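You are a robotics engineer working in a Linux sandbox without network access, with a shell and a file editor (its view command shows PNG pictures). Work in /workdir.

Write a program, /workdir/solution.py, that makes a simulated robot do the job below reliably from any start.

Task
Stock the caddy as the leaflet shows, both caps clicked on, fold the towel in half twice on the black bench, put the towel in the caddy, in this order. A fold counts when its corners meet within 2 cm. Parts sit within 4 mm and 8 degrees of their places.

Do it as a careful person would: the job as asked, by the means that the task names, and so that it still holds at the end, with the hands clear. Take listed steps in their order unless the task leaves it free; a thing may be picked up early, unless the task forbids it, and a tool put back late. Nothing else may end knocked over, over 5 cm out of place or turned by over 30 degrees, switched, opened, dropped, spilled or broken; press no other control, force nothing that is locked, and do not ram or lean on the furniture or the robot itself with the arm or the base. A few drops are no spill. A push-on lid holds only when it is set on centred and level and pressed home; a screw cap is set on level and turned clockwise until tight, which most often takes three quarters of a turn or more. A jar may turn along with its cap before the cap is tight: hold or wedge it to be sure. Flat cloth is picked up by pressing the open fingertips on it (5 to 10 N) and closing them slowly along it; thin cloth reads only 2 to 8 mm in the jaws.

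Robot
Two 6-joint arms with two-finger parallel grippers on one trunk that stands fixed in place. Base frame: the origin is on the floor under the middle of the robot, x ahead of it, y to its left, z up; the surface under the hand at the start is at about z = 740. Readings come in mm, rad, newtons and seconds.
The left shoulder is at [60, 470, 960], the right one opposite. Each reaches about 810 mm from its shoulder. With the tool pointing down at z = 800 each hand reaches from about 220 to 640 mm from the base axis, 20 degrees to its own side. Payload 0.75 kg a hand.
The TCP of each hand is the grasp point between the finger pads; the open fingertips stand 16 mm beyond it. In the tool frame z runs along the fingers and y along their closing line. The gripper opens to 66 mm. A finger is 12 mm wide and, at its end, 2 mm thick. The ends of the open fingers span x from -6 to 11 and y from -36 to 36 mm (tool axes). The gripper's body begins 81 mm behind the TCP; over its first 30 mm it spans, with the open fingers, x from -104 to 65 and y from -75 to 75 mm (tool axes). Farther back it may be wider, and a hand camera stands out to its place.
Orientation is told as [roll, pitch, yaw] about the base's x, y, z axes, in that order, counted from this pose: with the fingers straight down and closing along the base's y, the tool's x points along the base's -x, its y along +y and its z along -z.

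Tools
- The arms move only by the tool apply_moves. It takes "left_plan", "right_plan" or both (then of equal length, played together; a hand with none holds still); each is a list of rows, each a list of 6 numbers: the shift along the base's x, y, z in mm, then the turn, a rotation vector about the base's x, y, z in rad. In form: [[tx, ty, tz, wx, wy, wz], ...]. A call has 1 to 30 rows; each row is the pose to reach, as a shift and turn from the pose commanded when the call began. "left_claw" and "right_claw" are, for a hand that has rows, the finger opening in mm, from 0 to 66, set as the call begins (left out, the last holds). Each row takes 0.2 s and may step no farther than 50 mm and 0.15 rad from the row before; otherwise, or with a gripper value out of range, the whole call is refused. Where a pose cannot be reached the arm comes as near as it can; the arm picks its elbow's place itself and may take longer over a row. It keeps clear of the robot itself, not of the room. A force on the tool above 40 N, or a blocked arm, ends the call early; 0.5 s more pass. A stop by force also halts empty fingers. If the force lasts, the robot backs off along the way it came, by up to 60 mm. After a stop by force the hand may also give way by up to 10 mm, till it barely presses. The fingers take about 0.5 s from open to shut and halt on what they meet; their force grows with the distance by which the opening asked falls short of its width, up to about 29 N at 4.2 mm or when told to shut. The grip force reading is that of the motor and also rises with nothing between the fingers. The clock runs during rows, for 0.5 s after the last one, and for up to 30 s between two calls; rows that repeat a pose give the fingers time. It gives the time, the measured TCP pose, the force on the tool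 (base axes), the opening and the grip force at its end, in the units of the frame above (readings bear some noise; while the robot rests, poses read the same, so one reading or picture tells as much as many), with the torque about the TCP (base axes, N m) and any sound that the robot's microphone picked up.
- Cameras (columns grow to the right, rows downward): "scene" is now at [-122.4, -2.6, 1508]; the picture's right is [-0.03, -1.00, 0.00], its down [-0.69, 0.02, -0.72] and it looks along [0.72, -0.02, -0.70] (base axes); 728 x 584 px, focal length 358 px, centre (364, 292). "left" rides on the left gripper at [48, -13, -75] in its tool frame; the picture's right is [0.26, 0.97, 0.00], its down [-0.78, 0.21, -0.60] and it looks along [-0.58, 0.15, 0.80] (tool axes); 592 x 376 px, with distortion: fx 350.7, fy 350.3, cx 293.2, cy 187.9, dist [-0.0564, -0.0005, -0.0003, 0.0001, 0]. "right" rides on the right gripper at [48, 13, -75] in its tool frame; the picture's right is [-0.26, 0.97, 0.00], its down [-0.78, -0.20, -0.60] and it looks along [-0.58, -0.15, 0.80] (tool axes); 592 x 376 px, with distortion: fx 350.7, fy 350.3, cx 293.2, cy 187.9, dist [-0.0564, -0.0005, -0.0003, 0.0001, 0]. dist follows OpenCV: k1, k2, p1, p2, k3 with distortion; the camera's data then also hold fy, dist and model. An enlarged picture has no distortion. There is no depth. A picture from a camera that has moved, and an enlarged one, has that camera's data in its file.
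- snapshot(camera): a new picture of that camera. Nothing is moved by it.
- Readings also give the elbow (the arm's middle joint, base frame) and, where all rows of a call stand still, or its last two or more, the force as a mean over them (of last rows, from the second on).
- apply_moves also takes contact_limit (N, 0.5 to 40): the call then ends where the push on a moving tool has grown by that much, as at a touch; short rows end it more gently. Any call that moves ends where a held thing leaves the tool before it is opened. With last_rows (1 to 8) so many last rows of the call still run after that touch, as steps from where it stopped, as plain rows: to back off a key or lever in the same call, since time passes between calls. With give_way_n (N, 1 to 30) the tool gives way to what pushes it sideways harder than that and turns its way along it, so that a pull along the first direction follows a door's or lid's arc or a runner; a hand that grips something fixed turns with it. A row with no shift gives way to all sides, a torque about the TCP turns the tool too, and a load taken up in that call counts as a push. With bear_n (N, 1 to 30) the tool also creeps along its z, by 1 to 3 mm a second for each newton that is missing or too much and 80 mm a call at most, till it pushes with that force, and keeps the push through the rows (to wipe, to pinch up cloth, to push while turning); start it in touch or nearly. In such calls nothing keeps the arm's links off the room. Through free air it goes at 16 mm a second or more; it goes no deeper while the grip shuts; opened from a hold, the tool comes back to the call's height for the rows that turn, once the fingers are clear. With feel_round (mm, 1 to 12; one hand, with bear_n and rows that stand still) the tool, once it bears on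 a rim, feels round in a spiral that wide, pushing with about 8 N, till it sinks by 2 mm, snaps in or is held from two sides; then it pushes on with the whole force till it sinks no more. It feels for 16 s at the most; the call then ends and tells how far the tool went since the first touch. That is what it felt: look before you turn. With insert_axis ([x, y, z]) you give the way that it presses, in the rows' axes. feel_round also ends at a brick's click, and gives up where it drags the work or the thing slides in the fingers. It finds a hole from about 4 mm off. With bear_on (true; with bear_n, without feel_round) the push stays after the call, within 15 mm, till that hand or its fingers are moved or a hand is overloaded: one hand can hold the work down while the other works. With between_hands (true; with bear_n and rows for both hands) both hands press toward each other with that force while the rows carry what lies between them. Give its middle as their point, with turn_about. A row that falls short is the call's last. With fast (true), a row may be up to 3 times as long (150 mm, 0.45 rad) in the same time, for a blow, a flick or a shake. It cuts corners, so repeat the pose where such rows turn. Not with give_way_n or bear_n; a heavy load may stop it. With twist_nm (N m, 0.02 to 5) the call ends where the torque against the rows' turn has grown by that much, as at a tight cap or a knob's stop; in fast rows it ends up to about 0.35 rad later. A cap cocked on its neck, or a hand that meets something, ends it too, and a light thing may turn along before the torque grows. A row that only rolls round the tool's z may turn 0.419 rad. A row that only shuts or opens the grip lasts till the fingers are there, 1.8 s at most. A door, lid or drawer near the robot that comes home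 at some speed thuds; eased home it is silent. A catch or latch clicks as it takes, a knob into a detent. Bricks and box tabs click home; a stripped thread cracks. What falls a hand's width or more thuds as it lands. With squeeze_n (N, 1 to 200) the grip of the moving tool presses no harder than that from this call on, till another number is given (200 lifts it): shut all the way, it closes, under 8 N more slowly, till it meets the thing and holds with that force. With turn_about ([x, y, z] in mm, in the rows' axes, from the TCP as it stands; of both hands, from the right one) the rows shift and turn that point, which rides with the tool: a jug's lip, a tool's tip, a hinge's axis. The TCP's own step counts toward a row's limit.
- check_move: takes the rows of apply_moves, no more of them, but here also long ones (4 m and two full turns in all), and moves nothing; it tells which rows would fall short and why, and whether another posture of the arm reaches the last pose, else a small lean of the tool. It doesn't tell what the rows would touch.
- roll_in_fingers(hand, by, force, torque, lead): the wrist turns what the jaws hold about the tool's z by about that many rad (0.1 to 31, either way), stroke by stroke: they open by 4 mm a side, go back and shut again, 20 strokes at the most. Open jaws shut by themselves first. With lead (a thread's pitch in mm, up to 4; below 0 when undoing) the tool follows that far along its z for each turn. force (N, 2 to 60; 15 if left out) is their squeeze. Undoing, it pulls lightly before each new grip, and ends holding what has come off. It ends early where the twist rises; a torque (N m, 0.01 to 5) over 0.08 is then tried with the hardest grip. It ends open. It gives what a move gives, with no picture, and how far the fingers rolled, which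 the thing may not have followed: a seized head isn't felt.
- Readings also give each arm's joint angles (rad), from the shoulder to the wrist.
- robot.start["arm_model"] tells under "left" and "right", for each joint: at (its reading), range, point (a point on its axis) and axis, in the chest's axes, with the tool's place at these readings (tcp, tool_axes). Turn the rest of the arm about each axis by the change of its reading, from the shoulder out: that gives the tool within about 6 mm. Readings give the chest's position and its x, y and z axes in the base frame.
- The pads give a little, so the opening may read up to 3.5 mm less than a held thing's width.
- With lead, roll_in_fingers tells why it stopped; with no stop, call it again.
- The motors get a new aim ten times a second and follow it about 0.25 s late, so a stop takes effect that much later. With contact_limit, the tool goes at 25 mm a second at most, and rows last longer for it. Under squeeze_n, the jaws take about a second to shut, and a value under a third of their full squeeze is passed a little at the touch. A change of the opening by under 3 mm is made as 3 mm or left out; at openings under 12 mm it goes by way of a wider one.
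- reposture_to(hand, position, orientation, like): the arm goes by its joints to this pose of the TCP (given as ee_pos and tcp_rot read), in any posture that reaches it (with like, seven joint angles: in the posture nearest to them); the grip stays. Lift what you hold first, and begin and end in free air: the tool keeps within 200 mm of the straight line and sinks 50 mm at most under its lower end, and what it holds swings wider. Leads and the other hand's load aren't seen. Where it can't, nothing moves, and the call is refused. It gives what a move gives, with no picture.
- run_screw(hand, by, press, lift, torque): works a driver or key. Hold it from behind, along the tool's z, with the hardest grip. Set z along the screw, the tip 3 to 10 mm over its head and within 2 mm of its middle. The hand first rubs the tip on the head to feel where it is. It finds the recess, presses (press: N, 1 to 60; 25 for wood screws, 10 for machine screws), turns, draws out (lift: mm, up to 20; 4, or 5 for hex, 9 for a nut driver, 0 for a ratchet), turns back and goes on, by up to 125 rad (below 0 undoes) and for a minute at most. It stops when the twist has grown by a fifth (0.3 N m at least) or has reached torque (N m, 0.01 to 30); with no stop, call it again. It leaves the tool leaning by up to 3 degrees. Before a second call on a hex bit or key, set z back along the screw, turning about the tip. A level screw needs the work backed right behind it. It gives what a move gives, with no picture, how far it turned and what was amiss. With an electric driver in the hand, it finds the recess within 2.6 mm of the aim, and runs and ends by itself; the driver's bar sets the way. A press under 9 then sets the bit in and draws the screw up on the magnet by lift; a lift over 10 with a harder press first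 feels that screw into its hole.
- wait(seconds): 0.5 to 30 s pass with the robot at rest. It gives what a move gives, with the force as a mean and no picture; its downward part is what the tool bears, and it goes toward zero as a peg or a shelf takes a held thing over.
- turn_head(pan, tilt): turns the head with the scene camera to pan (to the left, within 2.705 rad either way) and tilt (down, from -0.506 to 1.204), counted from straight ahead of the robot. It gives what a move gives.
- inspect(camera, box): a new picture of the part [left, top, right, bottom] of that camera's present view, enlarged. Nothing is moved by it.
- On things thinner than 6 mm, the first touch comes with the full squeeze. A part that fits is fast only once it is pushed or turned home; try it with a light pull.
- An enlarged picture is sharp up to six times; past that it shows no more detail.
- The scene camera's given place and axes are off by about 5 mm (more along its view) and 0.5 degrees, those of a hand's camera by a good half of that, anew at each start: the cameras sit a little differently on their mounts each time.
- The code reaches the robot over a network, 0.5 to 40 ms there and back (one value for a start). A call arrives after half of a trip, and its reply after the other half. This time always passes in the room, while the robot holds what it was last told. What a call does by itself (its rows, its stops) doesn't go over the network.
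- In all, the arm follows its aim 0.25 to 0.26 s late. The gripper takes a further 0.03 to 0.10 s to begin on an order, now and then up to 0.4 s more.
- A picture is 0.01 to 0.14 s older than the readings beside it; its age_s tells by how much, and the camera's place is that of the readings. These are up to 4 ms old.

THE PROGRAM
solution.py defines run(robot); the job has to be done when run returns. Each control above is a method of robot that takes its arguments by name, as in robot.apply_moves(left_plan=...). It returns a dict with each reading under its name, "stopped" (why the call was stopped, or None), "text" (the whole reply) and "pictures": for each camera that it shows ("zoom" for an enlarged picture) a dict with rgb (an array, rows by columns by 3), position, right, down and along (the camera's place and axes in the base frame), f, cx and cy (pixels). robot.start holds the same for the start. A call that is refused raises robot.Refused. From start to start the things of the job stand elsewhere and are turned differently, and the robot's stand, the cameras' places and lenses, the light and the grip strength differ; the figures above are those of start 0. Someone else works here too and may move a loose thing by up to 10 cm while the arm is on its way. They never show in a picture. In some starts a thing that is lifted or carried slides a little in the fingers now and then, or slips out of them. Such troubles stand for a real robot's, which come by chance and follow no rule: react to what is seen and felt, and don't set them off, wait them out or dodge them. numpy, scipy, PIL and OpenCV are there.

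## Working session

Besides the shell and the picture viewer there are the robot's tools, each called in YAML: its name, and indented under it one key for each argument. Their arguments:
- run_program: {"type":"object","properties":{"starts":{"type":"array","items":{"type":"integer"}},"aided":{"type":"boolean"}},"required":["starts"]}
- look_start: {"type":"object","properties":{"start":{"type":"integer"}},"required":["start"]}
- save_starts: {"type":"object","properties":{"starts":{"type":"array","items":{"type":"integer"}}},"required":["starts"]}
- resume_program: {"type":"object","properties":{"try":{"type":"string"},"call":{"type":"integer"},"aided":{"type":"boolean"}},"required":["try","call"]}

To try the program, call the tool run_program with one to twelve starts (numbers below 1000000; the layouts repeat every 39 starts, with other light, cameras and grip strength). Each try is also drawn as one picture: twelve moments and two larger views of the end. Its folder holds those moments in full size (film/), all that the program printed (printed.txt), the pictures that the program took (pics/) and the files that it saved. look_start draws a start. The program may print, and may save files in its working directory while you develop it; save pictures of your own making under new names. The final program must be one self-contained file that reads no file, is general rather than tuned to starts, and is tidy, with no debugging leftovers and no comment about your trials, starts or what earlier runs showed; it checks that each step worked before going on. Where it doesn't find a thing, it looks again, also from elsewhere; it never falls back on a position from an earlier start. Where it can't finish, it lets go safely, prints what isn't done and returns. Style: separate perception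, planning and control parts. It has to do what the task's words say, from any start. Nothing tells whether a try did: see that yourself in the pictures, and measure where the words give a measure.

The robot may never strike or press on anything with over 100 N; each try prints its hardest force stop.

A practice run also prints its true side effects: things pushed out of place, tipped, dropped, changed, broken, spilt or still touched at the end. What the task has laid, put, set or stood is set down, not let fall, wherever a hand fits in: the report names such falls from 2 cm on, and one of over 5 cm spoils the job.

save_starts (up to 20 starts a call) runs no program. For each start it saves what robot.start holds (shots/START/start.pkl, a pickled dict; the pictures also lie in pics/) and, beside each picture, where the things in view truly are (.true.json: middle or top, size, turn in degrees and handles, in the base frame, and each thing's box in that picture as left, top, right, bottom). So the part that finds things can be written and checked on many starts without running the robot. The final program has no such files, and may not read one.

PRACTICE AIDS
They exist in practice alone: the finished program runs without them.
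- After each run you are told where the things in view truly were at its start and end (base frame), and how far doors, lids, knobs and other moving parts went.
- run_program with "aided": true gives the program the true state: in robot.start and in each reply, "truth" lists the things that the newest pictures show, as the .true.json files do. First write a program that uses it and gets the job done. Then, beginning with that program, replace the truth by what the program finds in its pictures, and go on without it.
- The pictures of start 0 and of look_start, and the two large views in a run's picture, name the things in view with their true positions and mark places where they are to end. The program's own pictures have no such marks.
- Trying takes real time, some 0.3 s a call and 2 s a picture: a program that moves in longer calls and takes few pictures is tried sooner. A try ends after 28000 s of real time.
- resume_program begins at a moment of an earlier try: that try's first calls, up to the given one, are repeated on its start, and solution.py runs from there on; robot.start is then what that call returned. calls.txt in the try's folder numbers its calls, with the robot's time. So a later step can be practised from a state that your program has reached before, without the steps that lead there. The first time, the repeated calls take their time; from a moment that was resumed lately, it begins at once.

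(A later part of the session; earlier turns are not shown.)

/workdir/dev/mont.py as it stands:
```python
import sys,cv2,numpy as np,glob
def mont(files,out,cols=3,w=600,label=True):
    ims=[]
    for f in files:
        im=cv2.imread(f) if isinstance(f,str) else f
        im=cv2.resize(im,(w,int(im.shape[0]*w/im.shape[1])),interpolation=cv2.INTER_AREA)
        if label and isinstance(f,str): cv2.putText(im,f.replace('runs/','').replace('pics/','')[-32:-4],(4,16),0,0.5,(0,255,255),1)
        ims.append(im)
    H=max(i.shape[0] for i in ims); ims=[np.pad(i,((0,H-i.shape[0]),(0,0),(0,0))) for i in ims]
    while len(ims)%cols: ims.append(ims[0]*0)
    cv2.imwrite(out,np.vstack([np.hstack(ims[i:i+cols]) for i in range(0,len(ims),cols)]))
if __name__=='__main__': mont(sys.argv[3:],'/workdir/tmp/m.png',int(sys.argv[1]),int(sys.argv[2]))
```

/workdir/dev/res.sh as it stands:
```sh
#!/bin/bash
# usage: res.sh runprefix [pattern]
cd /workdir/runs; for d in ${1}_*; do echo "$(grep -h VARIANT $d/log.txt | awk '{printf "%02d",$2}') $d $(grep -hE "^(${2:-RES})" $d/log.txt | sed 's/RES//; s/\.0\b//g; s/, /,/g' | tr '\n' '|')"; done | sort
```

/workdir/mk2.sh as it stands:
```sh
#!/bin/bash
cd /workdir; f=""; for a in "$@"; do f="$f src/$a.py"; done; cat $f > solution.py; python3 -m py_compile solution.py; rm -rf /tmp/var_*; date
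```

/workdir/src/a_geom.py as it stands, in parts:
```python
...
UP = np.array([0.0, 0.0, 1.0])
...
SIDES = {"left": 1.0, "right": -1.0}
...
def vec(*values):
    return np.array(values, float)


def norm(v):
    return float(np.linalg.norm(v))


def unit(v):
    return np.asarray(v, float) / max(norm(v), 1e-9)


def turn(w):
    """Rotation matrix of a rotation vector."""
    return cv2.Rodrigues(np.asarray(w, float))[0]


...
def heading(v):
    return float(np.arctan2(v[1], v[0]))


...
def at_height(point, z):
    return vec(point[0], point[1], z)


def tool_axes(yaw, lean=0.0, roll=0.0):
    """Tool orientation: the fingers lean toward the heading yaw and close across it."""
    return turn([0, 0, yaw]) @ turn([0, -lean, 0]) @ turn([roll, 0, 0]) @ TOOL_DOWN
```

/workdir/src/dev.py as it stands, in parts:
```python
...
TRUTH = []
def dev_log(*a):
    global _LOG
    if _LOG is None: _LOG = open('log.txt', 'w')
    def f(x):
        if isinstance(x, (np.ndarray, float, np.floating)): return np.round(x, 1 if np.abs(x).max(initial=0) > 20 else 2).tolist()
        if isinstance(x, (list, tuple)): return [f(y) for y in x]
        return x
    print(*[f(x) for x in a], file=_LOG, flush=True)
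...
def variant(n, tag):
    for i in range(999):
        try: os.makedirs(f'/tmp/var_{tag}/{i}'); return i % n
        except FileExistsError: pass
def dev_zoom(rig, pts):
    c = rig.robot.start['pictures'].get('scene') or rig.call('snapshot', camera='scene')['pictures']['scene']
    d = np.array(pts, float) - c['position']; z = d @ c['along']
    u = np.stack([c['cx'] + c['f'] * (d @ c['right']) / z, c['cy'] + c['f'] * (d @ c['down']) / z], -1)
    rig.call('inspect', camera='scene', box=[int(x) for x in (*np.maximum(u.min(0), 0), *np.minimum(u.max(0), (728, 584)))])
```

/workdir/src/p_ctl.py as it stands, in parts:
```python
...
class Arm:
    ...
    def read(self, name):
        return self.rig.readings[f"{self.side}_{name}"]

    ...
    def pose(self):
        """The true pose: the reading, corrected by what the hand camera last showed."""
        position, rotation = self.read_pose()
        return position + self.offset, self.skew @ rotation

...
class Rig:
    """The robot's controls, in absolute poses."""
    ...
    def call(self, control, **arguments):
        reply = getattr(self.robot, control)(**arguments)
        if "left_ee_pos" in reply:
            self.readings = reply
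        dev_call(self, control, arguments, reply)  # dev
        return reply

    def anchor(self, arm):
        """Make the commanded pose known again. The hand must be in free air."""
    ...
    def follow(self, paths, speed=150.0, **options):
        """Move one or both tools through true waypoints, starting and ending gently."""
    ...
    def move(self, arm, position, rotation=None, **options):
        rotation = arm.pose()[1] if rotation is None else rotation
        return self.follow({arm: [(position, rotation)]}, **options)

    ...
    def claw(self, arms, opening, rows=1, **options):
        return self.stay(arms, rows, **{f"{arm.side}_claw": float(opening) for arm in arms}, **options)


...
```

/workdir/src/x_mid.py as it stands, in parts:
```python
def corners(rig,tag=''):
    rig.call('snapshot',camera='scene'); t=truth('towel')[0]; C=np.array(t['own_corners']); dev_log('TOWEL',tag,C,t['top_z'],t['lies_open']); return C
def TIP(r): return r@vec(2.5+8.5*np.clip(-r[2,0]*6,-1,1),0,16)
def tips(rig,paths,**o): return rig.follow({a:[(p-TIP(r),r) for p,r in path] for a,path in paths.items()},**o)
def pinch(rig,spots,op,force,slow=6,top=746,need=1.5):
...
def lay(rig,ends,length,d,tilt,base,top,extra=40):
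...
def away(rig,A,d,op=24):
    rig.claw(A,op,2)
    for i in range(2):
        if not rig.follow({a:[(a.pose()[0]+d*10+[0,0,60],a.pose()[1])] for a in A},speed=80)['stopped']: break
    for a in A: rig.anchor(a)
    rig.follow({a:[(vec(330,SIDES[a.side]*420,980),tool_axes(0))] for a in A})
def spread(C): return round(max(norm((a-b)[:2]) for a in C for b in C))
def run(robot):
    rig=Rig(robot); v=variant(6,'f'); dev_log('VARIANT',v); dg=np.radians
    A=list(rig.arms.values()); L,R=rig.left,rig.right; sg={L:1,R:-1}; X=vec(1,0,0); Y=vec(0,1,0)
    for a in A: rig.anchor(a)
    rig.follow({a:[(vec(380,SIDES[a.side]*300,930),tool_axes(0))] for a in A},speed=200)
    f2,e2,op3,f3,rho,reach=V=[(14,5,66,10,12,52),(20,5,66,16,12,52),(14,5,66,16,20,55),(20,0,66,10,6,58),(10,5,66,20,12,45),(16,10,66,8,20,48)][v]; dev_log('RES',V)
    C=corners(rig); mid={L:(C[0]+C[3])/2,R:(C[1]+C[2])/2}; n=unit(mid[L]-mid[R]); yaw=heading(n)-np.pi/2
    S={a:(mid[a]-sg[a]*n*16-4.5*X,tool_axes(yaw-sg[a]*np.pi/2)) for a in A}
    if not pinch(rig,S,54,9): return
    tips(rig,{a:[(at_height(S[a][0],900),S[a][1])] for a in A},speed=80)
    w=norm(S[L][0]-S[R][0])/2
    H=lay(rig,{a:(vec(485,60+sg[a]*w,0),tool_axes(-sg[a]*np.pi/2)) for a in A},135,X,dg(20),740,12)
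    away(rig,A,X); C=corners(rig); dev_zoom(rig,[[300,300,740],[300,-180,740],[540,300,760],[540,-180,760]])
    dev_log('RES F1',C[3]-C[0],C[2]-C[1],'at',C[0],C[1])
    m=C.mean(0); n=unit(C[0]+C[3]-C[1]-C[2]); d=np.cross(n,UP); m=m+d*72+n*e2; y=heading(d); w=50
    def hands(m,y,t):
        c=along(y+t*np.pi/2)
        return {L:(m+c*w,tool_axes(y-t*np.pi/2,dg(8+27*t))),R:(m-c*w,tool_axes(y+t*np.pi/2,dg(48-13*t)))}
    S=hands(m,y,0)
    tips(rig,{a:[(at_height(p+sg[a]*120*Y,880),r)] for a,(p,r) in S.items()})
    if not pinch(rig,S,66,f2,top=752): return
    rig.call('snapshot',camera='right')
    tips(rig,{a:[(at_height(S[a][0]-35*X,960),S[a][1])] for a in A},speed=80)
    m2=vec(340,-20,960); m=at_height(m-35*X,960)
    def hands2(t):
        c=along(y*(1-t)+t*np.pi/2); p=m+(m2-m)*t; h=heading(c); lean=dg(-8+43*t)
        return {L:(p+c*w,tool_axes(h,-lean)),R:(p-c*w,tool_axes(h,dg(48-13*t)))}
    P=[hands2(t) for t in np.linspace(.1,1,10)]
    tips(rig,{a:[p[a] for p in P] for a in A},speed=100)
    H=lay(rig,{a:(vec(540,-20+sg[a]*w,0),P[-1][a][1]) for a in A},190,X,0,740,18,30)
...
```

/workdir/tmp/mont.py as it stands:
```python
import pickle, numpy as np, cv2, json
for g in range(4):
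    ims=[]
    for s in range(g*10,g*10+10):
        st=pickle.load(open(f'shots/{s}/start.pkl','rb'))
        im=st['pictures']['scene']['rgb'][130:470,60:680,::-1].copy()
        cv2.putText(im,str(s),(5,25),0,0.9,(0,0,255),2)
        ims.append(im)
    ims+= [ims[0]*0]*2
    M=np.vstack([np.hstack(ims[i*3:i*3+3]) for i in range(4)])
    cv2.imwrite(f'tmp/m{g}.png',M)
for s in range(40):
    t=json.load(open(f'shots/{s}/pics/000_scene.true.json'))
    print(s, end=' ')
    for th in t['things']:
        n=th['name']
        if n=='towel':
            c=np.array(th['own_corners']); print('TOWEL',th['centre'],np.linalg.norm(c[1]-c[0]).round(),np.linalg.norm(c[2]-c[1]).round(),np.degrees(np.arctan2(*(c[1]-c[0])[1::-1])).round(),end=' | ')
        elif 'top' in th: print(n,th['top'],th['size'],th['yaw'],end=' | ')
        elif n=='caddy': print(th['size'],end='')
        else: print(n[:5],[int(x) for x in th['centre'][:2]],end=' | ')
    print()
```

run_program:
  starts: [25,64,103,142,181,220]
  aided: true

```text
start 25: the program ran to its end; ended at 100 s after 58 calls; force stops 0; side effects: caddy towel is still touched; picture: runs/016_start25/film.png
truly, at the start (base frame, mm): round brush middle [351.0, 306.0, 768.0], turned 95.0 degrees; red tape roll middle [502.0, 402.0, 749.0], turned -20.0 degrees; blue tape roll middle [710.0, 199.0, 749.0], turned -81.0 degrees; waste bag roll middle [342.0, 386.0, 770.0], turned 170.0 degrees; peg cap middle [579.0, 289.0, 748.0], turned 138.0 degrees; peg cap middle [304.0, 463.0, 748.0], turned -26.0 degrees; towel middle [454.0, -32.0, 743.0], its own corners [[289.0, 168.0, 743.0], [313.0, -233.0, 743.0], [610.0, -226.0, 743.0], [586.0, 175.0, 743.0]], 100% lying open; black bench top [564.0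, -30.0, 740.0], turned 0.0 degrees; caddy top [410.0, -375.0, 744.0], turned -90.0 degrees
truly, at the end (base frame, mm): round brush middle [351.0, 306.0, 768.0], turned 95.0 degrees; red tape roll middle [502.0, 402.0, 749.0], turned -20.0 degrees; blue tape roll middle [710.0, 199.0, 749.0], turned -81.0 degrees; waste bag roll middle [342.0, 386.0, 770.0], turned 170.0 degrees; peg cap middle [579.0, 289.0, 748.0], turned 138.0 degrees; peg cap middle [304.0, 463.0, 748.0], turned -26.0 degrees; towel middle [461.0, -43.0, 754.0], its own corners [[404.0, -98.0, 775.0], [398.0, -112.0, 743.0], [342.0, -82.0, 743.0], [395.0, -84.0, 776.0]], 27% lying open; black bench top [564.0, -30.0, 740.0], turned 0.0 degrees; caddy top [410.0, -375.0, 744.0], turned -90.0 degrees; caddy middle [448.0, -375.0, 790.0], turned -90.0 degrees; leaflet middle [758.0, -357.0, 873.0], turned -81.0 degrees

start 64: the program ran to its end; ended at 103 s after 58 calls; force stops 0; side effects: caddy towel is still touched; picture: runs/016_start64/film.png
truly, at the start (base frame, mm): round brush middle [351.0, 306.0, 768.0], turned 95.0 degrees; red tape roll middle [502.0, 402.0, 749.0], turned -20.0 degrees; blue tape roll middle [710.0, 199.0, 749.0], turned -81.0 degrees; waste bag roll middle [342.0, 386.0, 770.0], turned 170.0 degrees; peg cap middle [579.0, 289.0, 748.0], turned 138.0 degrees; peg cap middle [304.0, 463.0, 748.0], turned -26.0 degrees; towel middle [454.0, -32.0, 743.0], its own corners [[289.0, 168.0, 743.0], [313.0, -233.0, 743.0], [610.0, -226.0, 743.0], [586.0, 175.0, 743.0]], 100% lying open; black bench top [564.0, -30.0, 740.0], turned 0.0 degrees; caddy top [410.0, -375.0, 744.0], turned -90.0 degrees; caddy middle [448.0, -375.0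, 790.0], turned -90.0 degrees; leaflet middle [758.0, -357.0, 873.0], turned -81.0 degrees
truly, at the end (base frame, mm): round brush middle [351.0, 306.0, 768.0], turned 95.0 degrees; red tape roll middle [502.0, 402.0, 749.0], turned -20.0 degrees; blue tape roll middle [710.0, 199.0, 749.0], turned -81.0 degrees; waste bag roll middle [342.0, 386.0, 770.0], turned 170.0 degrees; peg cap middle [579.0, 289.0, 748.0], turned 138.0 degrees; peg cap middle [304.0, 463.0, 748.0], turned -26.0 degrees; towel middle [451.0, -48.0, 755.0], its own corners [[403.0, -88.0, 771.0], [393.0, -116.0, 743.0], [337.0, -94.0, 743.0], [397.0, -76.0, 773.0]], 26% lying open; black bench top [564.0, -30.0, 740.0], turned 0.0 degrees; caddy top [410.0, -375.0, 744.0], turned -90.0 degrees; caddy middle [448.0, -375.0, 790.0], turned -90.0 degrees; leaflet middle [758.0, -357.0, 873.0], turned -81.0 degrees

start 103: the program ran to its end; ended at 59 s after 36 calls; force stops 0; side effects: caddy towel is still touched; picture: runs/016_start103/film.png
truly, at the start (base frame, mm): round brush middle [351.0, 306.0, 768.0], turned 95.0 degrees; red tape roll middle [502.0, 402.0, 749.0], turned -20.0 degrees; blue tape roll middle [710.0, 199.0, 749.0], turned -81.0 degrees; waste bag roll middle [342.0, 386.0, 770.0], turned 170.0 degrees; peg cap middle [579.0, 289.0, 748.0], turned 138.0 degrees; peg cap middle [304.0, 463.0, 748.0], turned -26.0 degrees; towel middle [454.0, -32.0, 743.0], its own corners [[289.0, 168.0, 743.0], [313.0, -233.0, 743.0], [610.0, -226.0, 743.0], [586.0, 175.0, 743.0]], 100% lying open; black bench top [564.0, -30.0, 740.0], turned 0.0 degrees; caddy top [410.0, -375.0, 744.0], turned -90.0 degrees; caddy middle [448.0, -375.0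, 790.0], turned -90.0 degrees
truly, at the end (base frame, mm): round brush middle [351.0, 306.0, 768.0], turned 95.0 degrees; blue tape roll middle [710.0, 199.0, 749.0], turned -81.0 degrees; waste bag roll middle [342.0, 386.0, 770.0], turned 170.0 degrees; peg cap middle [579.0, 289.0, 748.0], turned 138.0 degrees; peg cap middle [304.0, 463.0, 748.0], turned -26.0 degrees; towel middle [430.0, 52.0, 751.0], its own corners [[379.0, 241.0, 748.0], [357.0, -109.0, 749.0], [367.0, -122.0, 743.0], [379.0, 229.0, 743.0]], 45% lying open; black bench top [564.0, -30.0, 740.0], turned 0.0 degrees; caddy middle [448.0, -375.0, 790.0], turned -90.0 degrees

start 142: the program ran to its end; ended at 99 s after 59 calls; force stops 0; side effects: caddy towel is still touched; picture: runs/016_start142/film.png
truly, at the start (base frame, mm): round brush middle [351.0, 306.0, 768.0], turned 95.0 degrees; red tape roll middle [502.0, 402.0, 749.0], turned -20.0 degrees; blue tape roll middle [710.0, 199.0, 749.0], turned -81.0 degrees; waste bag roll middle [342.0, 386.0, 770.0], turned 170.0 degrees; peg cap middle [579.0, 289.0, 748.0], turned 138.0 degrees; peg cap middle [304.0, 463.0, 748.0], turned -26.0 degrees; towel middle [454.0, -32.0, 743.0], its own corners [[289.0, 168.0, 743.0], [313.0, -233.0, 743.0], [610.0, -226.0, 743.0], [586.0, 175.0, 743.0]], 100% lying open; black bench top [564.0, -30.0, 740.0], turned 0.0 degrees; caddy top [410.0, -375.0, 744.0], turned -90.0 degrees; caddy middle [448.0, -375.0, 790.0], turned -90.0 degrees
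truly, at the end (base frame, mm): round brush middle [351.0, 306.0, 768.0], turned 95.0 degrees; red tape roll middle [502.0, 402.0, 749.0], turned -20.0 degrees; blue tape roll middle [710.0, 199.0, 749.0], turned -81.0 degrees; waste bag roll middle [342.0, 386.0, 770.0], turned 170.0 degrees; peg cap middle [579.0, 289.0, 748.0], turned 138.0 degrees; peg cap middle [304.0, 463.0, 748.0], turned -26.0 degrees; towel middle [466.0, -40.0, 761.0], its own corners [[410.0, -83.0, 751.0], [432.0, -101.0, 756.0], [428.0, -85.0, 756.0], [401.0, -54.0, 755.0]], 21% lying open; black bench top [564.0, -30.0, 740.0], turned 0.0 degrees; caddy top [410.0, -375.0, 744.0], turned -90.0 degrees; caddy middle [448.0, -375.0, 790.0], turned -90.0 degrees; leaflet middle [758.0, -357.0, 873.0], turned -81.0 degrees

start 181: the program ran to its end; ended at 104 s after 63 calls; force stops 0; side effects: caddy towel is still touched; picture: runs/016_start181/film.png
truly, at the start (base frame, mm): round brush middle [351.0, 306.0, 768.0], turned 95.0 degrees; red tape roll middle [502.0, 402.0, 749.0], turned -20.0 degrees; blue tape roll middle [710.0, 199.0, 749.0], turned -81.0 degrees; waste bag roll middle [342.0, 386.0, 770.0], turned 170.0 degrees; peg cap middle [579.0, 289.0, 748.0], turned 138.0 degrees; peg cap middle [304.0, 463.0, 748.0], turned -26.0 degrees; towel middle [454.0, -32.0, 743.0], its own corners [[289.0, 168.0, 743.0], [313.0, -233.0, 743.0], [610.0, -226.0, 743.0], [586.0, 175.0, 743.0]], 100% lying open; black bench top [564.0, -30.0, 740.0], turned 0.0 degrees; caddy top [410.0, -375.0, 744.0], turned -90.0 degrees; caddy middle [448.0, -375.0, 790.0], turned -90.0 degrees
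truly, at the end (base frame, mm): round brush middle [351.0, 306.0, 768.0], turned 95.0 degrees; red tape roll middle [502.0, 402.0, 749.0], turned -20.0 degrees; blue tape roll middle [710.0, 199.0, 749.0], turned -81.0 degrees; waste bag roll middle [342.0, 386.0, 770.0], turned 170.0 degrees; peg cap middle [579.0, 289.0, 748.0], turned 138.0 degrees; peg cap middle [304.0, 463.0, 748.0], turned -26.0 degrees; towel middle [451.0, -44.0, 755.0], its own corners [[394.0, -95.0, 778.0], [379.0, -108.0, 743.0], [349.0, -55.0, 788.0], [387.0, -75.0, 778.0]], 25% lying open; black bench top [564.0, -30.0, 740.0], turned 0.0 degrees; caddy top [410.0, -375.0, 744.0], turned -90.0 degrees; caddy middle [448.0, -375.0, 790.0], turned -90.0 degrees

start 220: the program ran to its end; ended at 102 s after 65 calls; force stops 0; side effects: caddy towel is still touched; picture: runs/016_start220/film.png
truly, at the start (base frame, mm): round brush middle [351.0, 306.0, 768.0], turned 95.0 degrees; red tape roll middle [502.0, 402.0, 749.0], turned -20.0 degrees; blue tape roll middle [710.0, 199.0, 749.0], turned -81.0 degrees; waste bag roll middle [342.0, 386.0, 770.0], turned 170.0 degrees; peg cap middle [579.0, 289.0, 748.0], turned 138.0 degrees; peg cap middle [304.0, 463.0, 748.0], turned -26.0 degrees; towel middle [454.0, -32.0, 743.0], its own corners [[289.0, 168.0, 743.0], [313.0, -233.0, 743.0], [610.0, -226.0, 743.0], [586.0, 175.0, 743.0]], 100% lying open; black bench top [564.0, -30.0, 740.0], turned 0.0 degrees; caddy top [410.0, -375.0, 744.0], turned -90.0 degrees; caddy middle [448.0, -375.0, 790.0], turned -90.0 degrees
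truly, at the end (base frame, mm): round brush middle [351.0, 306.0, 768.0], turned 95.0 degrees; red tape roll middle [502.0, 402.0, 749.0], turned -20.0 degrees; blue tape roll middle [710.0, 199.0, 749.0], turned -81.0 degrees; waste bag roll middle [342.0, 386.0, 770.0], turned 170.0 degrees; peg cap middle [579.0, 289.0, 748.0], turned 138.0 degrees; peg cap middle [304.0, 463.0, 748.0], turned -26.0 degrees; towel middle [463.0, -40.0, 759.0], its own corners [[412.0, -71.0, 762.0], [410.0, -88.0, 743.0], [419.0, -66.0, 762.0], [404.0, -61.0, 755.0]], 21% lying open; black bench top [564.0, -30.0, 740.0], turned 0.0 degrees; caddy top [410.0, -375.0, 744.0], turned -90.0 degrees; caddy middle [448.0, -375.0, 790.0], turned -90.0 degrees; leaflet middle [758.0, -357.0, 873.0], turned -81.0 degrees
```

```bash
cd /workdir; dev/res.sh 016; grep -hE "stopped|reach|itself|leant" runs/016*/log.txt | sed 's/.*\[\(.stopped\|.the\|.left\|.right\)/\1/' | cut -c1-200 | sort | uniq -c | head; python3 dev/mont.py 6 320 $(dev/res.sh 016 | awk '{print $2}' | while read d; do ls runs/$d/p/*zoom.png runs/$d/p/*right.png | tail -n +3 | head -8; done)
```

```text
00 016_start64  [14,5,66,10,12,52]| pinch [[1,-2,-10],[0,1,-11]] [[3,-2,0],[3,2,0]] op [4.4,4.2]| F1 [7,-12,-5] [7,-12,-6] at [357,266,748] [358,-135,749]| pinch [[3,-1,-14],[4,6,-13]] [[4,-2,0],[6,4,-0]] op [10.7,10.9]| hang [[0,0,0],[23,20,-13],[14,41,-42],[1,20,-9]] 803 F2 60 [[0,0,0],[38,18,0],[-17,43,0],[7,21,1]] at [369,-119,743]| pinch [[2,1,-23]] [[6,8,-1]] op [8.3]| held [[6.3,-7.1,-17.9],[-3.7,-35.1,-45.9],[-59.7,-13.1,-45.9],[0.3,4.9,-16.9]]|
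01 016_start220  [20,5,66,16,12,52]| pinch [[2,-1,-10],[1,2,-11]] [[4,-2,-0],[2,2,0]] op [4.2,5.5]| F1 [8,-12,-5] [9,-12,-6] at [354,266,748] [356,-135,749]| pinch [[5,-7,-14],[5,8,-13]] [[6,-3,-0],[10,5,-1]] op [10.3,11.1]| hang [[0,0,0],[36,28,-9],[30,43,-41],[3,16,-7]] 802 F2 65 [[0,0,0],[58,30,0],[36,31,0],[0,17,2]] at [371,-107,743]| pinch [[2,4,-21]] [[6,7,-4]] op [11.3]| held [[-5.7,-1.9,-22.3],[-7.7,-18.9,-41.3],[1.3,3.1,-22.3],[-14.7,8.1,-29.3]]|
02 016_start25  [14,5,66,16,20,55]| pinch [[0,-2,-10],[2,1,-11]] [[3,-2,-0],[2,2,0]] op [4.2,5.6]| F1 [11,-14,-4] [9,-11,-6] at [356,267,747] [355,-134,749]| pinch [[2,-2,-14],[4,4,-13]] [[3,-2,-0],[7,1,-0]] op [8,9]| hang [[0,0,0],[26,14,-10],[11,43,-43],[1,21,-6]] 804 F2 64 [[0,0,0],[29,14,0],[-27,46,0],[2,21,3]] at [377,-119,743]| pinch [[1,1,-20]] [[1,3,-3]] op [6.8]| held [[10.6,-11.4,-16.3],[4.6,-25.4,-48.3],[-51.4,4.6,-48.3],[1.6,2.6,-15.3]]|
03 016_start142  [20,0,66,10,6,58]| pinch [[1,-2,-10],[2,1,-11]] [[2,-1,-0],[3,2,0]] op [4.2,5.3]| F1 [5,-13,-5] [8,-12,-6] at [357,268,748] [356,-134,749]| pinch [[5,-6,-14],[6,7,-13]] [[5,-4,0],[13,3,-1]] op [10.3,8]| hang [[0,0,0],[32,8,8],[28,20,-18],[0,24,-14]] 795 F2 75 [[0,0,0],[70,14,0],[64,21,0],[-3,31,0]] at [367,-113,743]| pinch [[2,3,-23]] [[6,6,-0]] op [11]| held [[-17.6,-9.2,-39.9],[4.4,-27.2,-34.9],[0.4,-11.2,-34.9],[-26.6,19.8,-35.9]]|
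04 016_start103  [10,5,66,20,12,45]| pinch [[1,-1,-10],[3,3,-11]] [[-0,-2,-0],[3,2,0]] op [4.2,5]| F1 [36,-16,-14] [10,-13,-6] at [355,260,757] [355,-134,749]| pinch [[2,-2,-15],[3,1,-13]] [[2,-4,0],[5,1,-1]] op [0.4,10.3]|
05 016_start181  [16,10,66,8,20,48]| pinch [[1,-2,-10],[-0,1,-11]] [[1,-1,0],[3,2,0]] op [5.9,4.1]| F1 [6,-11,-5] [8,-11,-6] at [356,265,748] [358,-136,749]| pinch [[6,-5,-14],[6,6,-13]] [[4,-3,-0],[6,4,-0]] op [8.1,11.1]| hang [[0,0,0],[21,26,-21],[11,57,-51],[-5,29,-14]] 807 F2 61 [[0,0,0],[25,19,0],[-22,57,0],[3,24,3]] at [365,-116,743]| pinch [[1,2,-20]] [[6,8,-4]] op [6.7]| held [[10.5,-19.7,-13.5],[-4.5,-32.7,-48.5],[-34.5,20.3,-3.5],[3.5,0.3,-13.5]]|ls: cannot access 'runs/016_start103/p/*right.png': No such file or directory
```

View /workdir/tmp/m.png

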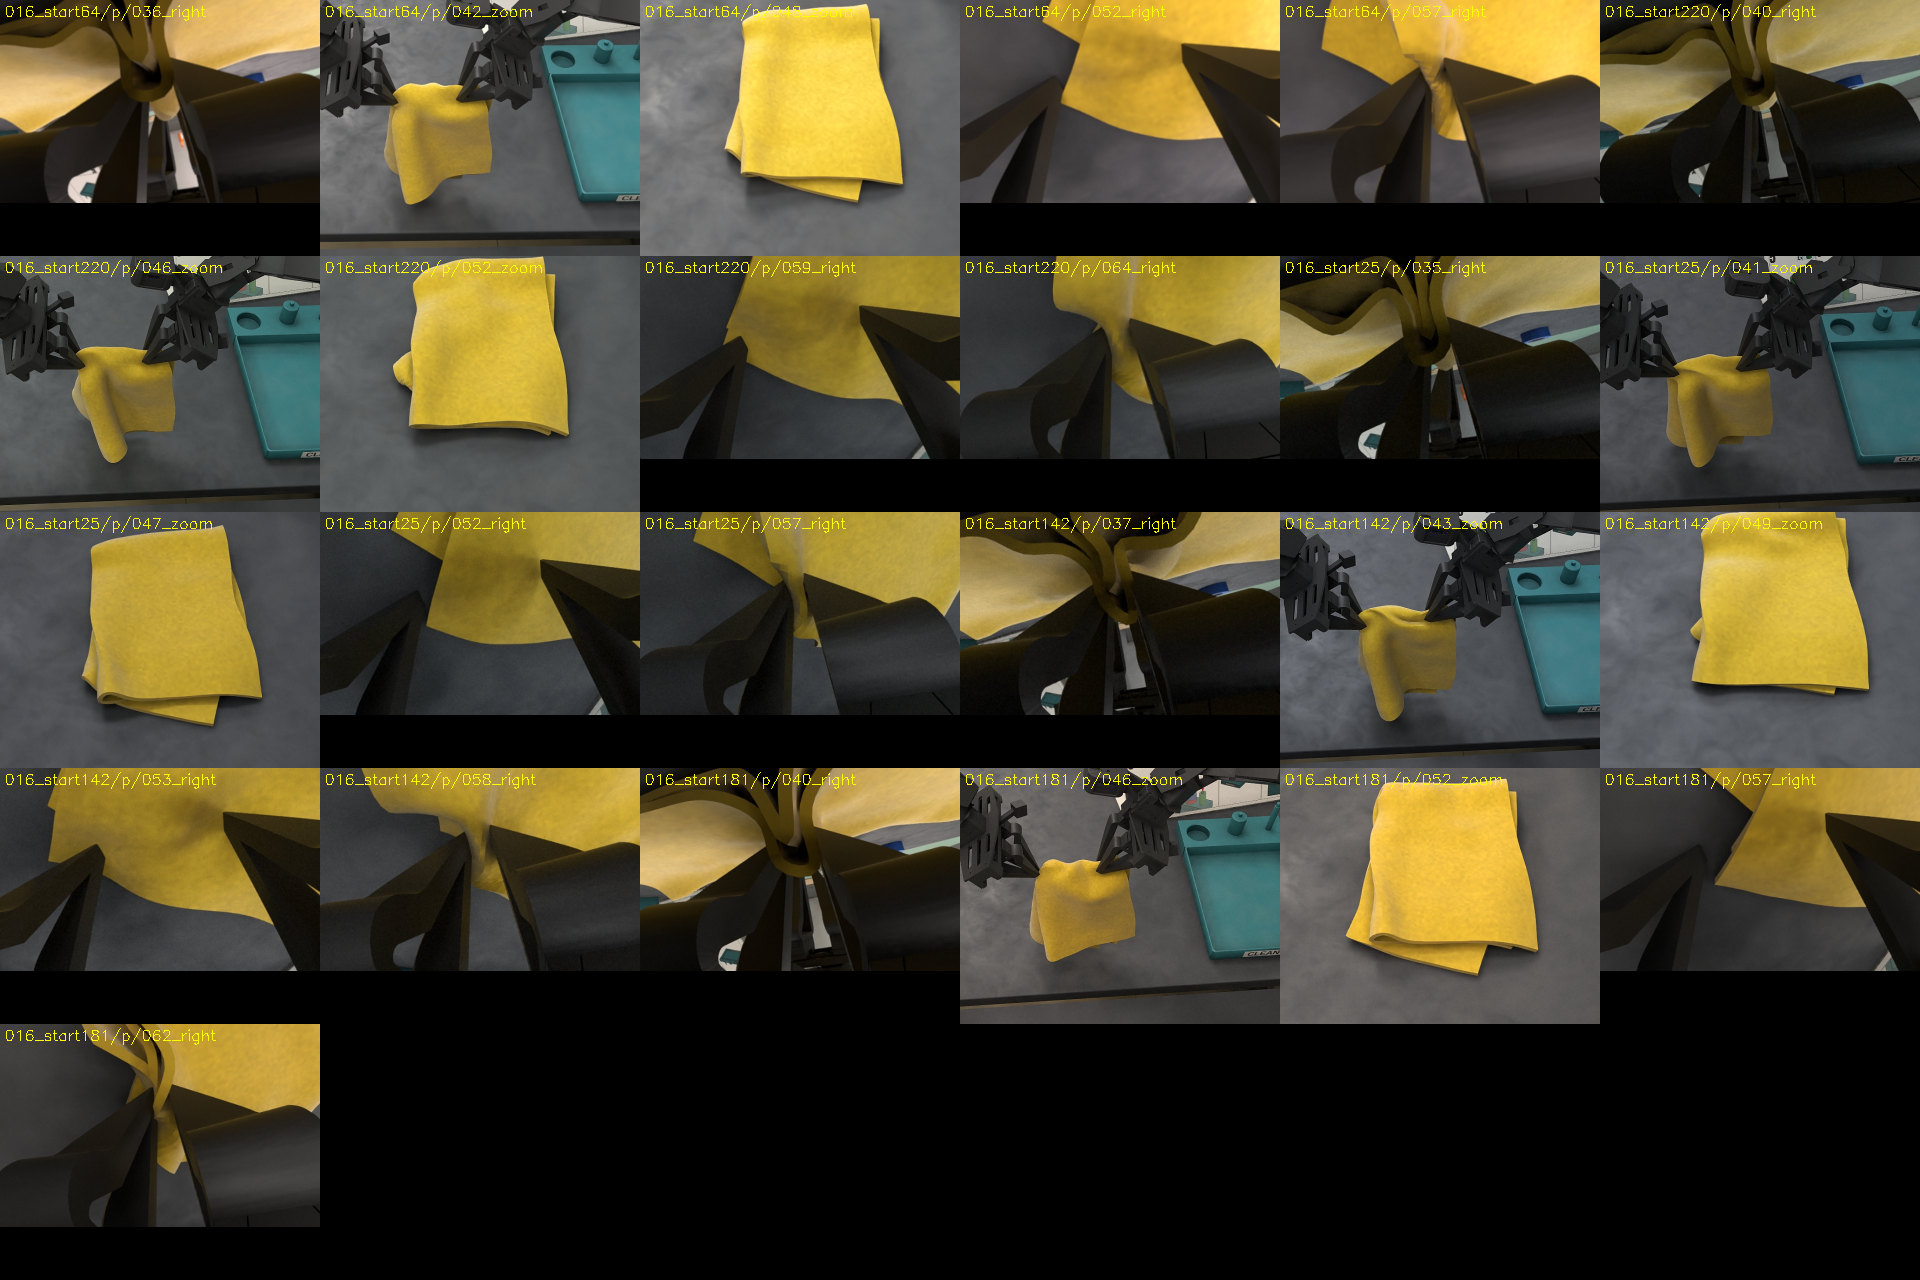

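```bash
cd /workdir
python3 - <<'E'
s=open('src/x_mid.py').read()
head=s[:s.index('def run(robot)')]
head+='''def clear_parts(rig):
    L=rig.left; k=0
    rig.call('snapshot',camera='scene')
    for t in sorted([t for t in TRUTH if 'size' in t and 'centre' in t and t['name'] not in('caddy','leaflet')],key=lambda t:-t['size'][2]):
        c=np.array(t['centre'])
        if 300<c[0]<560 and c[1]<470:
            r=tool_axes(0); g=at_height(c,740+max(20,t['size'][2]-15)); h=vec(290+70*k,520,g[2]+1); k+=1
            rig.follow({L:[(g+90*UP,r),(g,r)]},left_claw=66,speed=240); rig.claw([L],0,2)
            rig.follow({L:[(g+75*UP,r),(h+75*UP,r),(h,r)]},speed=240); rig.claw([L],66,1); rig.move(L,h+80*UP,speed=240)
def first_fold(rig,sign,y0,off=4.5,skew=0):
    A=list(rig.arms.values()); L,R=rig.left,rig.right; sg={L:1,R:-1}; X=vec(1,0,0); dg=np.radians
    rig.follow({a:[(vec(380,SIDES[a.side]*300,930),tool_axes(0))] for a in A},speed=200)
    C=corners(rig); mid={L:(C[0]+C[3])/2,R:(C[1]+C[2])/2}; n=unit(mid[L]-mid[R]); yaw=heading(n)-np.pi/2
    S={a:(mid[a]-sg[a]*n*16-(sign*off+sg[a]*skew)*X,tool_axes(yaw-sg[a]*np.pi/2)) for a in A}
    if not pinch(rig,S,54,9): return
    tips(rig,{a:[(at_height(S[a][0],900),S[a][1])] for a in A},speed=80)
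    w=norm(S[L][0]-S[R][0])/2
    lay(rig,{a:(vec(485 if sign>0 else 370,y0+sg[a]*w,0),turn([0,-dg(15)*(sign<0),0])@tool_axes(-sg[a]*np.pi/2,dg(32)*(a is R))) for a in A},135,X*sign,0 if sign>0 else dg(10),740,12,25)
    away(rig,A,X*sign); C=corners(rig); dev_zoom(rig,[[300,y0+240,740],[300,y0-240,740],[540,y0+240,760],[540,y0-240,760]])
    dev_log('RES F1',C[3]-C[0],C[2]-C[1],'at',C[0],C[1]); return C
'''
open('src/x_lib.py','w').write(head)
open('src/x_dir.py','w').write('''def run(robot):
    rig=Rig(robot); v=variant(6,'f'); dev_log('VARIANT',v); dg=np.radians
    A=list(rig.arms.values()); L,R=rig.left,rig.right; sg={L:1,R:-1}; X=vec(1,0,0); Y=vec(0,1,0)
    for a in A: rig.anchor(a)
    sign,op,reach,inset,rho,rise,tilt,end=V=[(1,60,46,70,6,90,0,12),(-1,60,46,70,6,90,0,12),(-1,60,46,40,6,90,0,12),(-1,50,36,70,6,120,20,22),(-1,60,46,40,6,120,20,30),(-1,50,36,20,6,90,0,12)][v]; dev_log('RES',V)
    clear_parts(rig); C=first_fold(rig,sign,215)
    if C is None: return
    n=unit(C[0]+C[3]-C[1]-C[2]); d=np.cross(n,UP)*sign; y=heading(n)-np.pi/2
    e=(C[0]+C[3])/2+d*inset; t=(C[1]+C[2])/2+d*inset
    r=turn(np.cross(UP,n)*dg(rho))@tool_axes(y)
    if not pinch(rig,{L:(e+n*(op/2-reach),r)},op,12,top=750): return
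    rig.call('snapshot',camera='left'); H=corners(rig); dev_log('RES held',H[0]-L.pose()[0],H[3]-L.pose()[0])
    p=L.pose()[0]+TIP(r); E=at_height(t+n*reach,758+end); P=[]
    for s in np.linspace(.05,1,20):
        q=p+(E-p)*s; q[2]=np.interp(s,[0,.2,.5,.88,1],[p[2],750+rise,750+rise,758+end+4,758+end]); P.append((q,turn([dg(tilt)*s,0,0])@tool_axes(y,dg(8+tilt)*s)))
    tips(rig,{L:P[:10]},speed=90); dev_zoom(rig,[[300,420,740],[300,0,740],[540,420,900],[540,0,900]])
    tips(rig,{L:P[10:]},speed=90); H=corners(rig); dev_log('RES end',H[0]-E,H[3]-E,'moved',H[1]-C[1],H[2]-C[2]); rig.call('snapshot',camera='left')
    rig.claw([L],30,2); H=corners(rig); dev_log('RES open',H-H[1])
    p,r=L.pose(); rig.follow({L:[(p-n*50,r),(p-n*50+60*UP,r)]},speed=60)
    away(rig,[L],X*0); H=corners(rig); dev_zoom(rig,[[320,240,740],[320,-40,740],[540,240,760],[540,-40,760]])
    dev_log('RES F2',spread(H),H-H[1])
''')
E
./mk2.sh a_geom dev k_kin p_ctl x_lib x_dir
```

```text
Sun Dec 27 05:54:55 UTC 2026
```

run_program:
  starts: [25,64,103,142,181,220]
  aided: true

```text
start 25: the program ran to its end; ended at 113 s after 67 calls; force stops 0; side effects: none; picture: runs/017_start25/film.png
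truly, at the start (base frame, mm): round brush middle [351.0, 306.0, 768.0], turned 95.0 degrees; red tape roll middle [502.0, 402.0, 749.0], turned -20.0 degrees; blue tape roll middle [710.0, 199.0, 749.0], turned -81.0 degrees; waste bag roll middle [342.0, 386.0, 770.0], turned 170.0 degrees; peg cap middle [579.0, 289.0, 748.0], turned 138.0 degrees; peg cap middle [304.0, 463.0, 748.0], turned -26.0 degrees; towel middle [454.0, -32.0, 743.0], its own corners [[289.0, 168.0, 743.0], [313.0, -233.0, 743.0], [610.0, -226.0, 743.0], [586.0, 175.0, 743.0]], 100% lying open; black bench top [564.0, -30.0, 740.0], turned 0.0 degrees; caddy top [410.0, -375.0, 744.0], turned -90.0 degrees
truly, at the end (base frame, mm): round brush middle [361.0, 521.0, 768.0], turned 95.0 degrees; red tape roll middle [432.0, 522.0, 749.0], turned -21.0 degrees; blue tape roll middle [710.0, 199.0, 749.0], turned -81.0 degrees; waste bag roll middle [285.0, 534.0, 770.0], turned 166.0 degrees; peg cap middle [579.0, 289.0, 748.0], turned 138.0 degrees; peg cap middle [496.0, 520.0, 748.0], turned -25.0 degrees; towel middle [432.0, 120.0, 753.0], its own corners [[485.0, 19.0, 758.0], [481.0, 39.0, 743.0], [501.0, 30.0, 744.0], [420.0, 27.0, 751.0]], 27% lying open; black bench top [564.0, -30.0, 740.0], turned 0.0 degrees; caddy top [410.0, -375.0, 744.0], turned -90.0 degrees; caddy middle [448.0, -375.0, 790.0], turned -90.0 degrees

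start 64: the program ran to its end; ended at 114 s after 69 calls; force stops 0; side effects: none; picture: runs/017_start64/film.png
truly, at the start (base frame, mm): round brush middle [351.0, 306.0, 768.0], turned 95.0 degrees; red tape roll middle [502.0, 402.0, 749.0], turned -20.0 degrees; blue tape roll middle [710.0, 199.0, 749.0], turned -81.0 degrees; waste bag roll middle [342.0, 386.0, 770.0], turned 170.0 degrees; peg cap middle [579.0, 289.0, 748.0], turned 138.0 degrees; peg cap middle [304.0, 463.0, 748.0], turned -26.0 degrees; towel middle [454.0, -32.0, 743.0], its own corners [[289.0, 168.0, 743.0], [313.0, -233.0, 743.0], [610.0, -226.0, 743.0], [586.0, 175.0, 743.0]], 100% lying open; black bench top [564.0, -30.0, 740.0], turned 0.0 degrees; caddy top [410.0, -375.0, 744.0], turned -90.0 degrees; caddy middle [448.0, -375.0, 790.0], turned -90.0 degrees; leaflet middle [758.0, -357.0, 873.0], turned -81.0 degrees
truly, at the end (base frame, mm): round brush middle [360.0, 521.0, 768.0], turned 96.0 degrees; red tape roll middle [432.0, 523.0, 749.0], turned -20.0 degrees; blue tape roll middle [710.0, 199.0, 749.0], turned -81.0 degrees; waste bag roll middle [285.0, 532.0, 770.0], turned 163.0 degrees; peg cap middle [579.0, 289.0, 748.0], turned 138.0 degrees; peg cap middle [493.0, 521.0, 748.0], turned -25.0 degrees; towel middle [433.0, 113.0, 753.0], its own corners [[488.0, 13.0, 762.0], [482.0, 21.0, 743.0], [500.0, 11.0, 746.0], [495.0, 6.0, 755.0]], 28% lying open; black bench top [564.0, -30.0, 740.0], turned 0.0 degrees; caddy top [410.0, -375.0, 744.0], turned -90.0 degrees; caddy middle [448.0, -375.0, 790.0], turned -90.0 degrees

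start 103: the program ran to its end; ended at 98 s after 55 calls; force stops 0; side effects: none; picture: runs/017_start103/film.png
truly, at the start (base frame, mm): round brush middle [351.0, 306.0, 768.0], turned 95.0 degrees; red tape roll middle [502.0, 402.0, 749.0], turned -20.0 degrees; blue tape roll middle [710.0, 199.0, 749.0], turned -81.0 degrees; waste bag roll middle [342.0, 386.0, 770.0], turned 170.0 degrees; peg cap middle [579.0, 289.0, 748.0], turned 138.0 degrees; peg cap middle [304.0, 463.0, 748.0], turned -26.0 degrees; towel middle [454.0, -32.0, 743.0], its own corners [[289.0, 168.0, 743.0], [313.0, -233.0, 743.0], [610.0, -226.0, 743.0], [586.0, 175.0, 743.0]], 100% lying open; black bench top [564.0, -30.0, 740.0], turned 0.0 degrees; caddy top [410.0, -375.0, 744.0], turned -90.0 degrees; caddy middle [448.0, -375.0, 790.0], turned -90.0 degrees
truly, at the end (base frame, mm): round brush middle [413.0, 342.0, 768.0], turned 99.0 degrees; red tape roll middle [430.0, 521.0, 749.0], turned -21.0 degrees; blue tape roll middle [710.0, 199.0, 749.0], turned -81.0 degrees; waste bag roll middle [292.0, 532.0, 770.0], turned 172.0 degrees; peg cap middle [579.0, 289.0, 748.0], turned 138.0 degrees; peg cap middle [499.0, 521.0, 748.0], turned -25.0 degrees; towel middle [416.0, 220.0, 756.0], its own corners [[424.0, 392.0, 743.0], [483.0, 38.0, 743.0], [500.0, 32.0, 746.0], [431.0, 393.0, 757.0]], 46% lying open; black bench top [564.0, -30.0, 740.0], turned 0.0 degrees; caddy top [410.0, -375.0, 744.0], turned -90.0 degrees; caddy middle [448.0, -375.0, 790.0], turned -90.0 degrees

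start 142: the program ran to its end; ended at 113 s after 69 calls; force stops 0; side effects: none; picture: runs/017_start142/film.png
truly, at the start (base frame, mm): round brush middle [351.0, 306.0, 768.0], turned 95.0 degrees; red tape roll middle [502.0, 402.0, 749.0], turned -20.0 degrees; blue tape roll middle [710.0, 199.0, 749.0], turned -81.0 degrees; waste bag roll middle [342.0, 386.0, 770.0], turned 170.0 degrees; peg cap middle [579.0, 289.0, 748.0], turned 138.0 degrees; peg cap middle [304.0, 463.0, 748.0], turned -26.0 degrees; towel middle [454.0, -32.0, 743.0], its own corners [[289.0, 168.0, 743.0], [313.0, -233.0, 743.0], [610.0, -226.0, 743.0], [586.0, 175.0, 743.0]], 100% lying open; black bench top [564.0, -30.0, 740.0], turned 0.0 degrees; caddy top [410.0, -375.0, 744.0], turned -90.0 degrees; caddy middle [448.0, -375.0, 790.0], turned -90.0 degrees
truly, at the end (base frame, mm): round brush middle [305.0, 247.0, 761.0], turned -171.0 degrees; red tape roll middle [429.0, 519.0, 749.0], turned -19.0 degrees; blue tape roll middle [710.0, 199.0, 749.0], turned -81.0 degrees; waste bag roll middle [285.0, 533.0, 770.0], turned 170.0 degrees; peg cap middle [579.0, 289.0, 748.0], turned 138.0 degrees; peg cap middle [492.0, 518.0, 748.0], turned -25.0 degrees; towel middle [434.0, 116.0, 753.0], its own corners [[363.0, 15.0, 755.0], [351.0, 22.0, 750.0], [371.0, 7.0, 743.0], [376.0, 51.0, 764.0]], 28% lying open; black bench top [564.0, -30.0, 740.0], turned 0.0 degrees; caddy top [410.0, -375.0, 744.0], turned -90.0 degrees; caddy middle [448.0, -375.0, 790.0], turned -90.0 degrees

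start 181: the program ran to its end; ended at 115 s after 69 calls; force stops 0; side effects: none; picture: runs/017_start181/film.png
truly, at the start (base frame, mm): round brush middle [351.0, 306.0, 768.0], turned 95.0 degrees; red tape roll middle [502.0, 402.0, 749.0], turned -20.0 degrees; blue tape roll middle [710.0, 199.0, 749.0], turned -81.0 degrees; waste bag roll middle [342.0, 386.0, 770.0], turned 170.0 degrees; peg cap middle [579.0, 289.0, 748.0], turned 138.0 degrees; peg cap middle [304.0, 463.0, 748.0], turned -26.0 degrees; towel middle [454.0, -32.0, 743.0], its own corners [[289.0, 168.0, 743.0], [313.0, -233.0, 743.0], [610.0, -226.0, 743.0], [586.0, 175.0, 743.0]], 100% lying open; black bench top [564.0, -30.0, 740.0], turned 0.0 degrees; caddy top [410.0, -375.0, 744.0], turned -90.0 degrees; caddy middle [448.0, -375.0, 790.0], turned -90.0 degrees
truly, at the end (base frame, mm): round brush middle [363.0, 521.0, 768.0], turned 98.0 degrees; red tape roll middle [431.0, 521.0, 749.0], turned -22.0 degrees; blue tape roll middle [710.0, 199.0, 749.0], turned -81.0 degrees; waste bag roll middle [287.0, 533.0, 770.0], turned 163.0 degrees; peg cap middle [579.0, 289.0, 748.0], turned 138.0 degrees; peg cap middle [494.0, 520.0, 748.0], turned -26.0 degrees; towel middle [434.0, 123.0, 753.0], its own corners [[505.0, 15.0, 754.0], [485.0, 43.0, 743.0], [505.0, 40.0, 745.0], [484.0, 6.0, 746.0]], 27% lying open; black bench top [564.0, -30.0, 740.0], turned 0.0 degrees; caddy top [410.0, -375.0, 744.0], turned -90.0 degrees; caddy middle [448.0, -375.0, 790.0], turned -90.0 degrees

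start 220: the program ran to its end; ended at 115 s after 72 calls; force stops 0; side effects: none; picture: runs/017_start220/film.png
truly, at the start (base frame, mm): round brush middle [351.0, 306.0, 768.0], turned 95.0 degrees; red tape roll middle [502.0, 402.0, 749.0], turned -20.0 degrees; blue tape roll middle [710.0, 199.0, 749.0], turned -81.0 degrees; waste bag roll middle [342.0, 386.0, 770.0], turned 170.0 degrees; peg cap middle [579.0, 289.0, 748.0], turned 138.0 degrees; peg cap middle [304.0, 463.0, 748.0], turned -26.0 degrees; towel middle [454.0, -32.0, 743.0], its own corners [[289.0, 168.0, 743.0], [313.0, -233.0, 743.0], [610.0, -226.0, 743.0], [586.0, 175.0, 743.0]], 100% lying open; black bench top [564.0, -30.0, 740.0], turned 0.0 degrees; caddy top [410.0, -375.0, 744.0], turned -90.0 degrees; caddy middle [448.0, -375.0, 790.0], turned -90.0 degrees
truly, at the end (base frame, mm): round brush middle [364.0, 521.0, 768.0], turned 95.0 degrees; red tape roll middle [434.0, 523.0, 749.0], turned -20.0 degrees; blue tape roll middle [710.0, 199.0, 749.0], turned -81.0 degrees; waste bag roll middle [286.0, 533.0, 770.0], turned 164.0 degrees; peg cap middle [579.0, 289.0, 748.0], turned 138.0 degrees; peg cap middle [494.0, 521.0, 748.0], turned -26.0 degrees; towel middle [438.0, 119.0, 753.0], its own corners [[492.0, 18.0, 767.0], [482.0, 23.0, 743.0], [500.0, 14.0, 745.0], [496.0, 10.0, 754.0]], 28% lying open; black bench top [564.0, -30.0, 740.0], turned 0.0 degrees; caddy top [410.0, -375.0, 744.0], turned -90.0 degrees; caddy middle [448.0, -375.0, 790.0], turned -90.0 degrees
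```

```bash
cd /workdir; dev/res.sh 017; grep -hE "stopped|reach|itself|leant" runs/017*/log.txt | sed 's/.*\[\(.stopped\|.the\|.left\|.right\)/\1/' | cut -c1-200 | sort | uniq -c | head; python3 dev/mont.py 5 340 $(dev/res.sh 017 | awk '{print $2}' | while read d; do ls runs/$d/p/*zoom.png runs/$d/p/*left.png | sort| tail -n 5; done)
```

```text
00 017_start142  [1,60,46,70,6,90,0,12]| pinch [[1,-1,-10],[2,1,-11]] [[0,-2,0],[2,2,1]] op [4.2,3.8]| F1 [17,-17,0] [21,-13,-6] at [356,422,743] [358,22,749]| pinch [[1,1,-14]] [[4,-8,1]] op [9.1]| held [-55.9,44,-38] [-52.9,28,-36]| end [-51,49.8,25] [-46,32.8,13] moved [-7,0,1] [-8,-2,0]| open [[13,-6,15],[0,0,0],[20,-15,-7],[25,29,16]]| F2 44 [[12,-7,5],[0,0,0],[20,-15,-7],[25,29,14]]|
01 017_start64  [-1,60,46,70,6,90,0,12]| pinch [[2,-2,-10],[3,2,-11]] [[2,-2,0],[3,3,0]] op [4.7,4.4]| F1 [9,-12,6] [17,-9,2] at [498,417,743] [480,16,743]| pinch [[-0,1,-14]] [[4,-7,2]] op [6.8]| held [49.1,37.5,-18.4] [63.1,28.5,-7.4]| end [52.8,44.1,8] [71.8,-23.9,37] moved [2,5,0] [3,4,0]| open [[7,17,53],[0,0,0],[18,-9,2],[12,-1,44]]| F2 21 [[6,-8,19],[0,0,0],[18,-10,3],[13,-15,12]]|
02 017_start220  [-1,60,46,40,6,90,0,12]| pinch [[-0,-0,-10],[4,2,-11]] [[1,-1,0],[3,2,0]] op [6.3,4]| F1 [5,-13,6] [17,-10,1] at [503,417,743] [480,16,743]| pinch [[-1,2,-14]] [[5,-7,2]] op [6.3]| held [31,13.5,-16.8] [34,2.5,22.2]| end [40.5,17.3,4] [40.5,1.3,39] moved [2,7,0] [3,8,0]| open [[10,26,55],[0,0,0],[18,-9,1],[14,15,53]]| F2 20 [[10,-5,24],[0,0,0],[18,-9,2],[14,-13,11]]|
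03 017_start25  [-1,50,36,70,6,120,20,22]| pinch [[0,-1,-10],[-0,1,-11]] [[1,-3,0],[3,2,0]] op [4.2,4]| F1 [10,-11,6] [19,-11,0] at [498,415,743] [474,15,743]| pinch [[1,-0,-15]] [[3,-6,2]] op [4.6]| held [52.2,19.5,-7.9] [58.2,17.5,-3.9]| end [54.7,-26.9,25] [1.7,-21.9,-25] moved [7,24,0] [8,26,0]| open [[0,-21,37],[0,0,0],[20,-9,1],[-62,-12,10]]| F2 81 [[4,-20,15],[0,0,0],[20,-9,1],[-61,-12,8]]|
04 017_start181  [-1,60,46,40,6,120,20,30]| pinch [[4,-1,-9],[1,1,-11]] [[1,-4,-0],[2,3,0]] op [5.5,4.1]| F1 [-20,-5,6] [21,-4,2] at [505,417,743] [474,17,743]| pinch [[1,0,-14]] [[3,-8,1]] op [7]| held [40.3,21.6,-17.9] [28.3,2.6,19.1]| end [40.3,15,31] [19.3,-16,45] moved [11,25,0] [10,26,0]| open [[18,10,61],[0,0,0],[20,-2,3],[-6,1,60]]| F2 40 [[20,-28,11],[0,0,0],[20,-3,2],[-1,-37,3]]|
05 017_start103  [-1,50,36,20,6,90,0,12]| pinch [[0,0,-10],[2,1,-11]] [[2,-3,0],[1,1,-0]] op [4,4]| F1 [-2,4,22] [17,-6,3] at [477,384,743] [483,38,743]| pinch [[-1,0,-15]] [[-1,13,-2]] op [0]|
      1 'stopped in row 6 (left hand): the held thing left the tool; the commanded pose is now the measured one']ls: cannot access 'runs/017_start103/p/*left.png': No such file or directory
```

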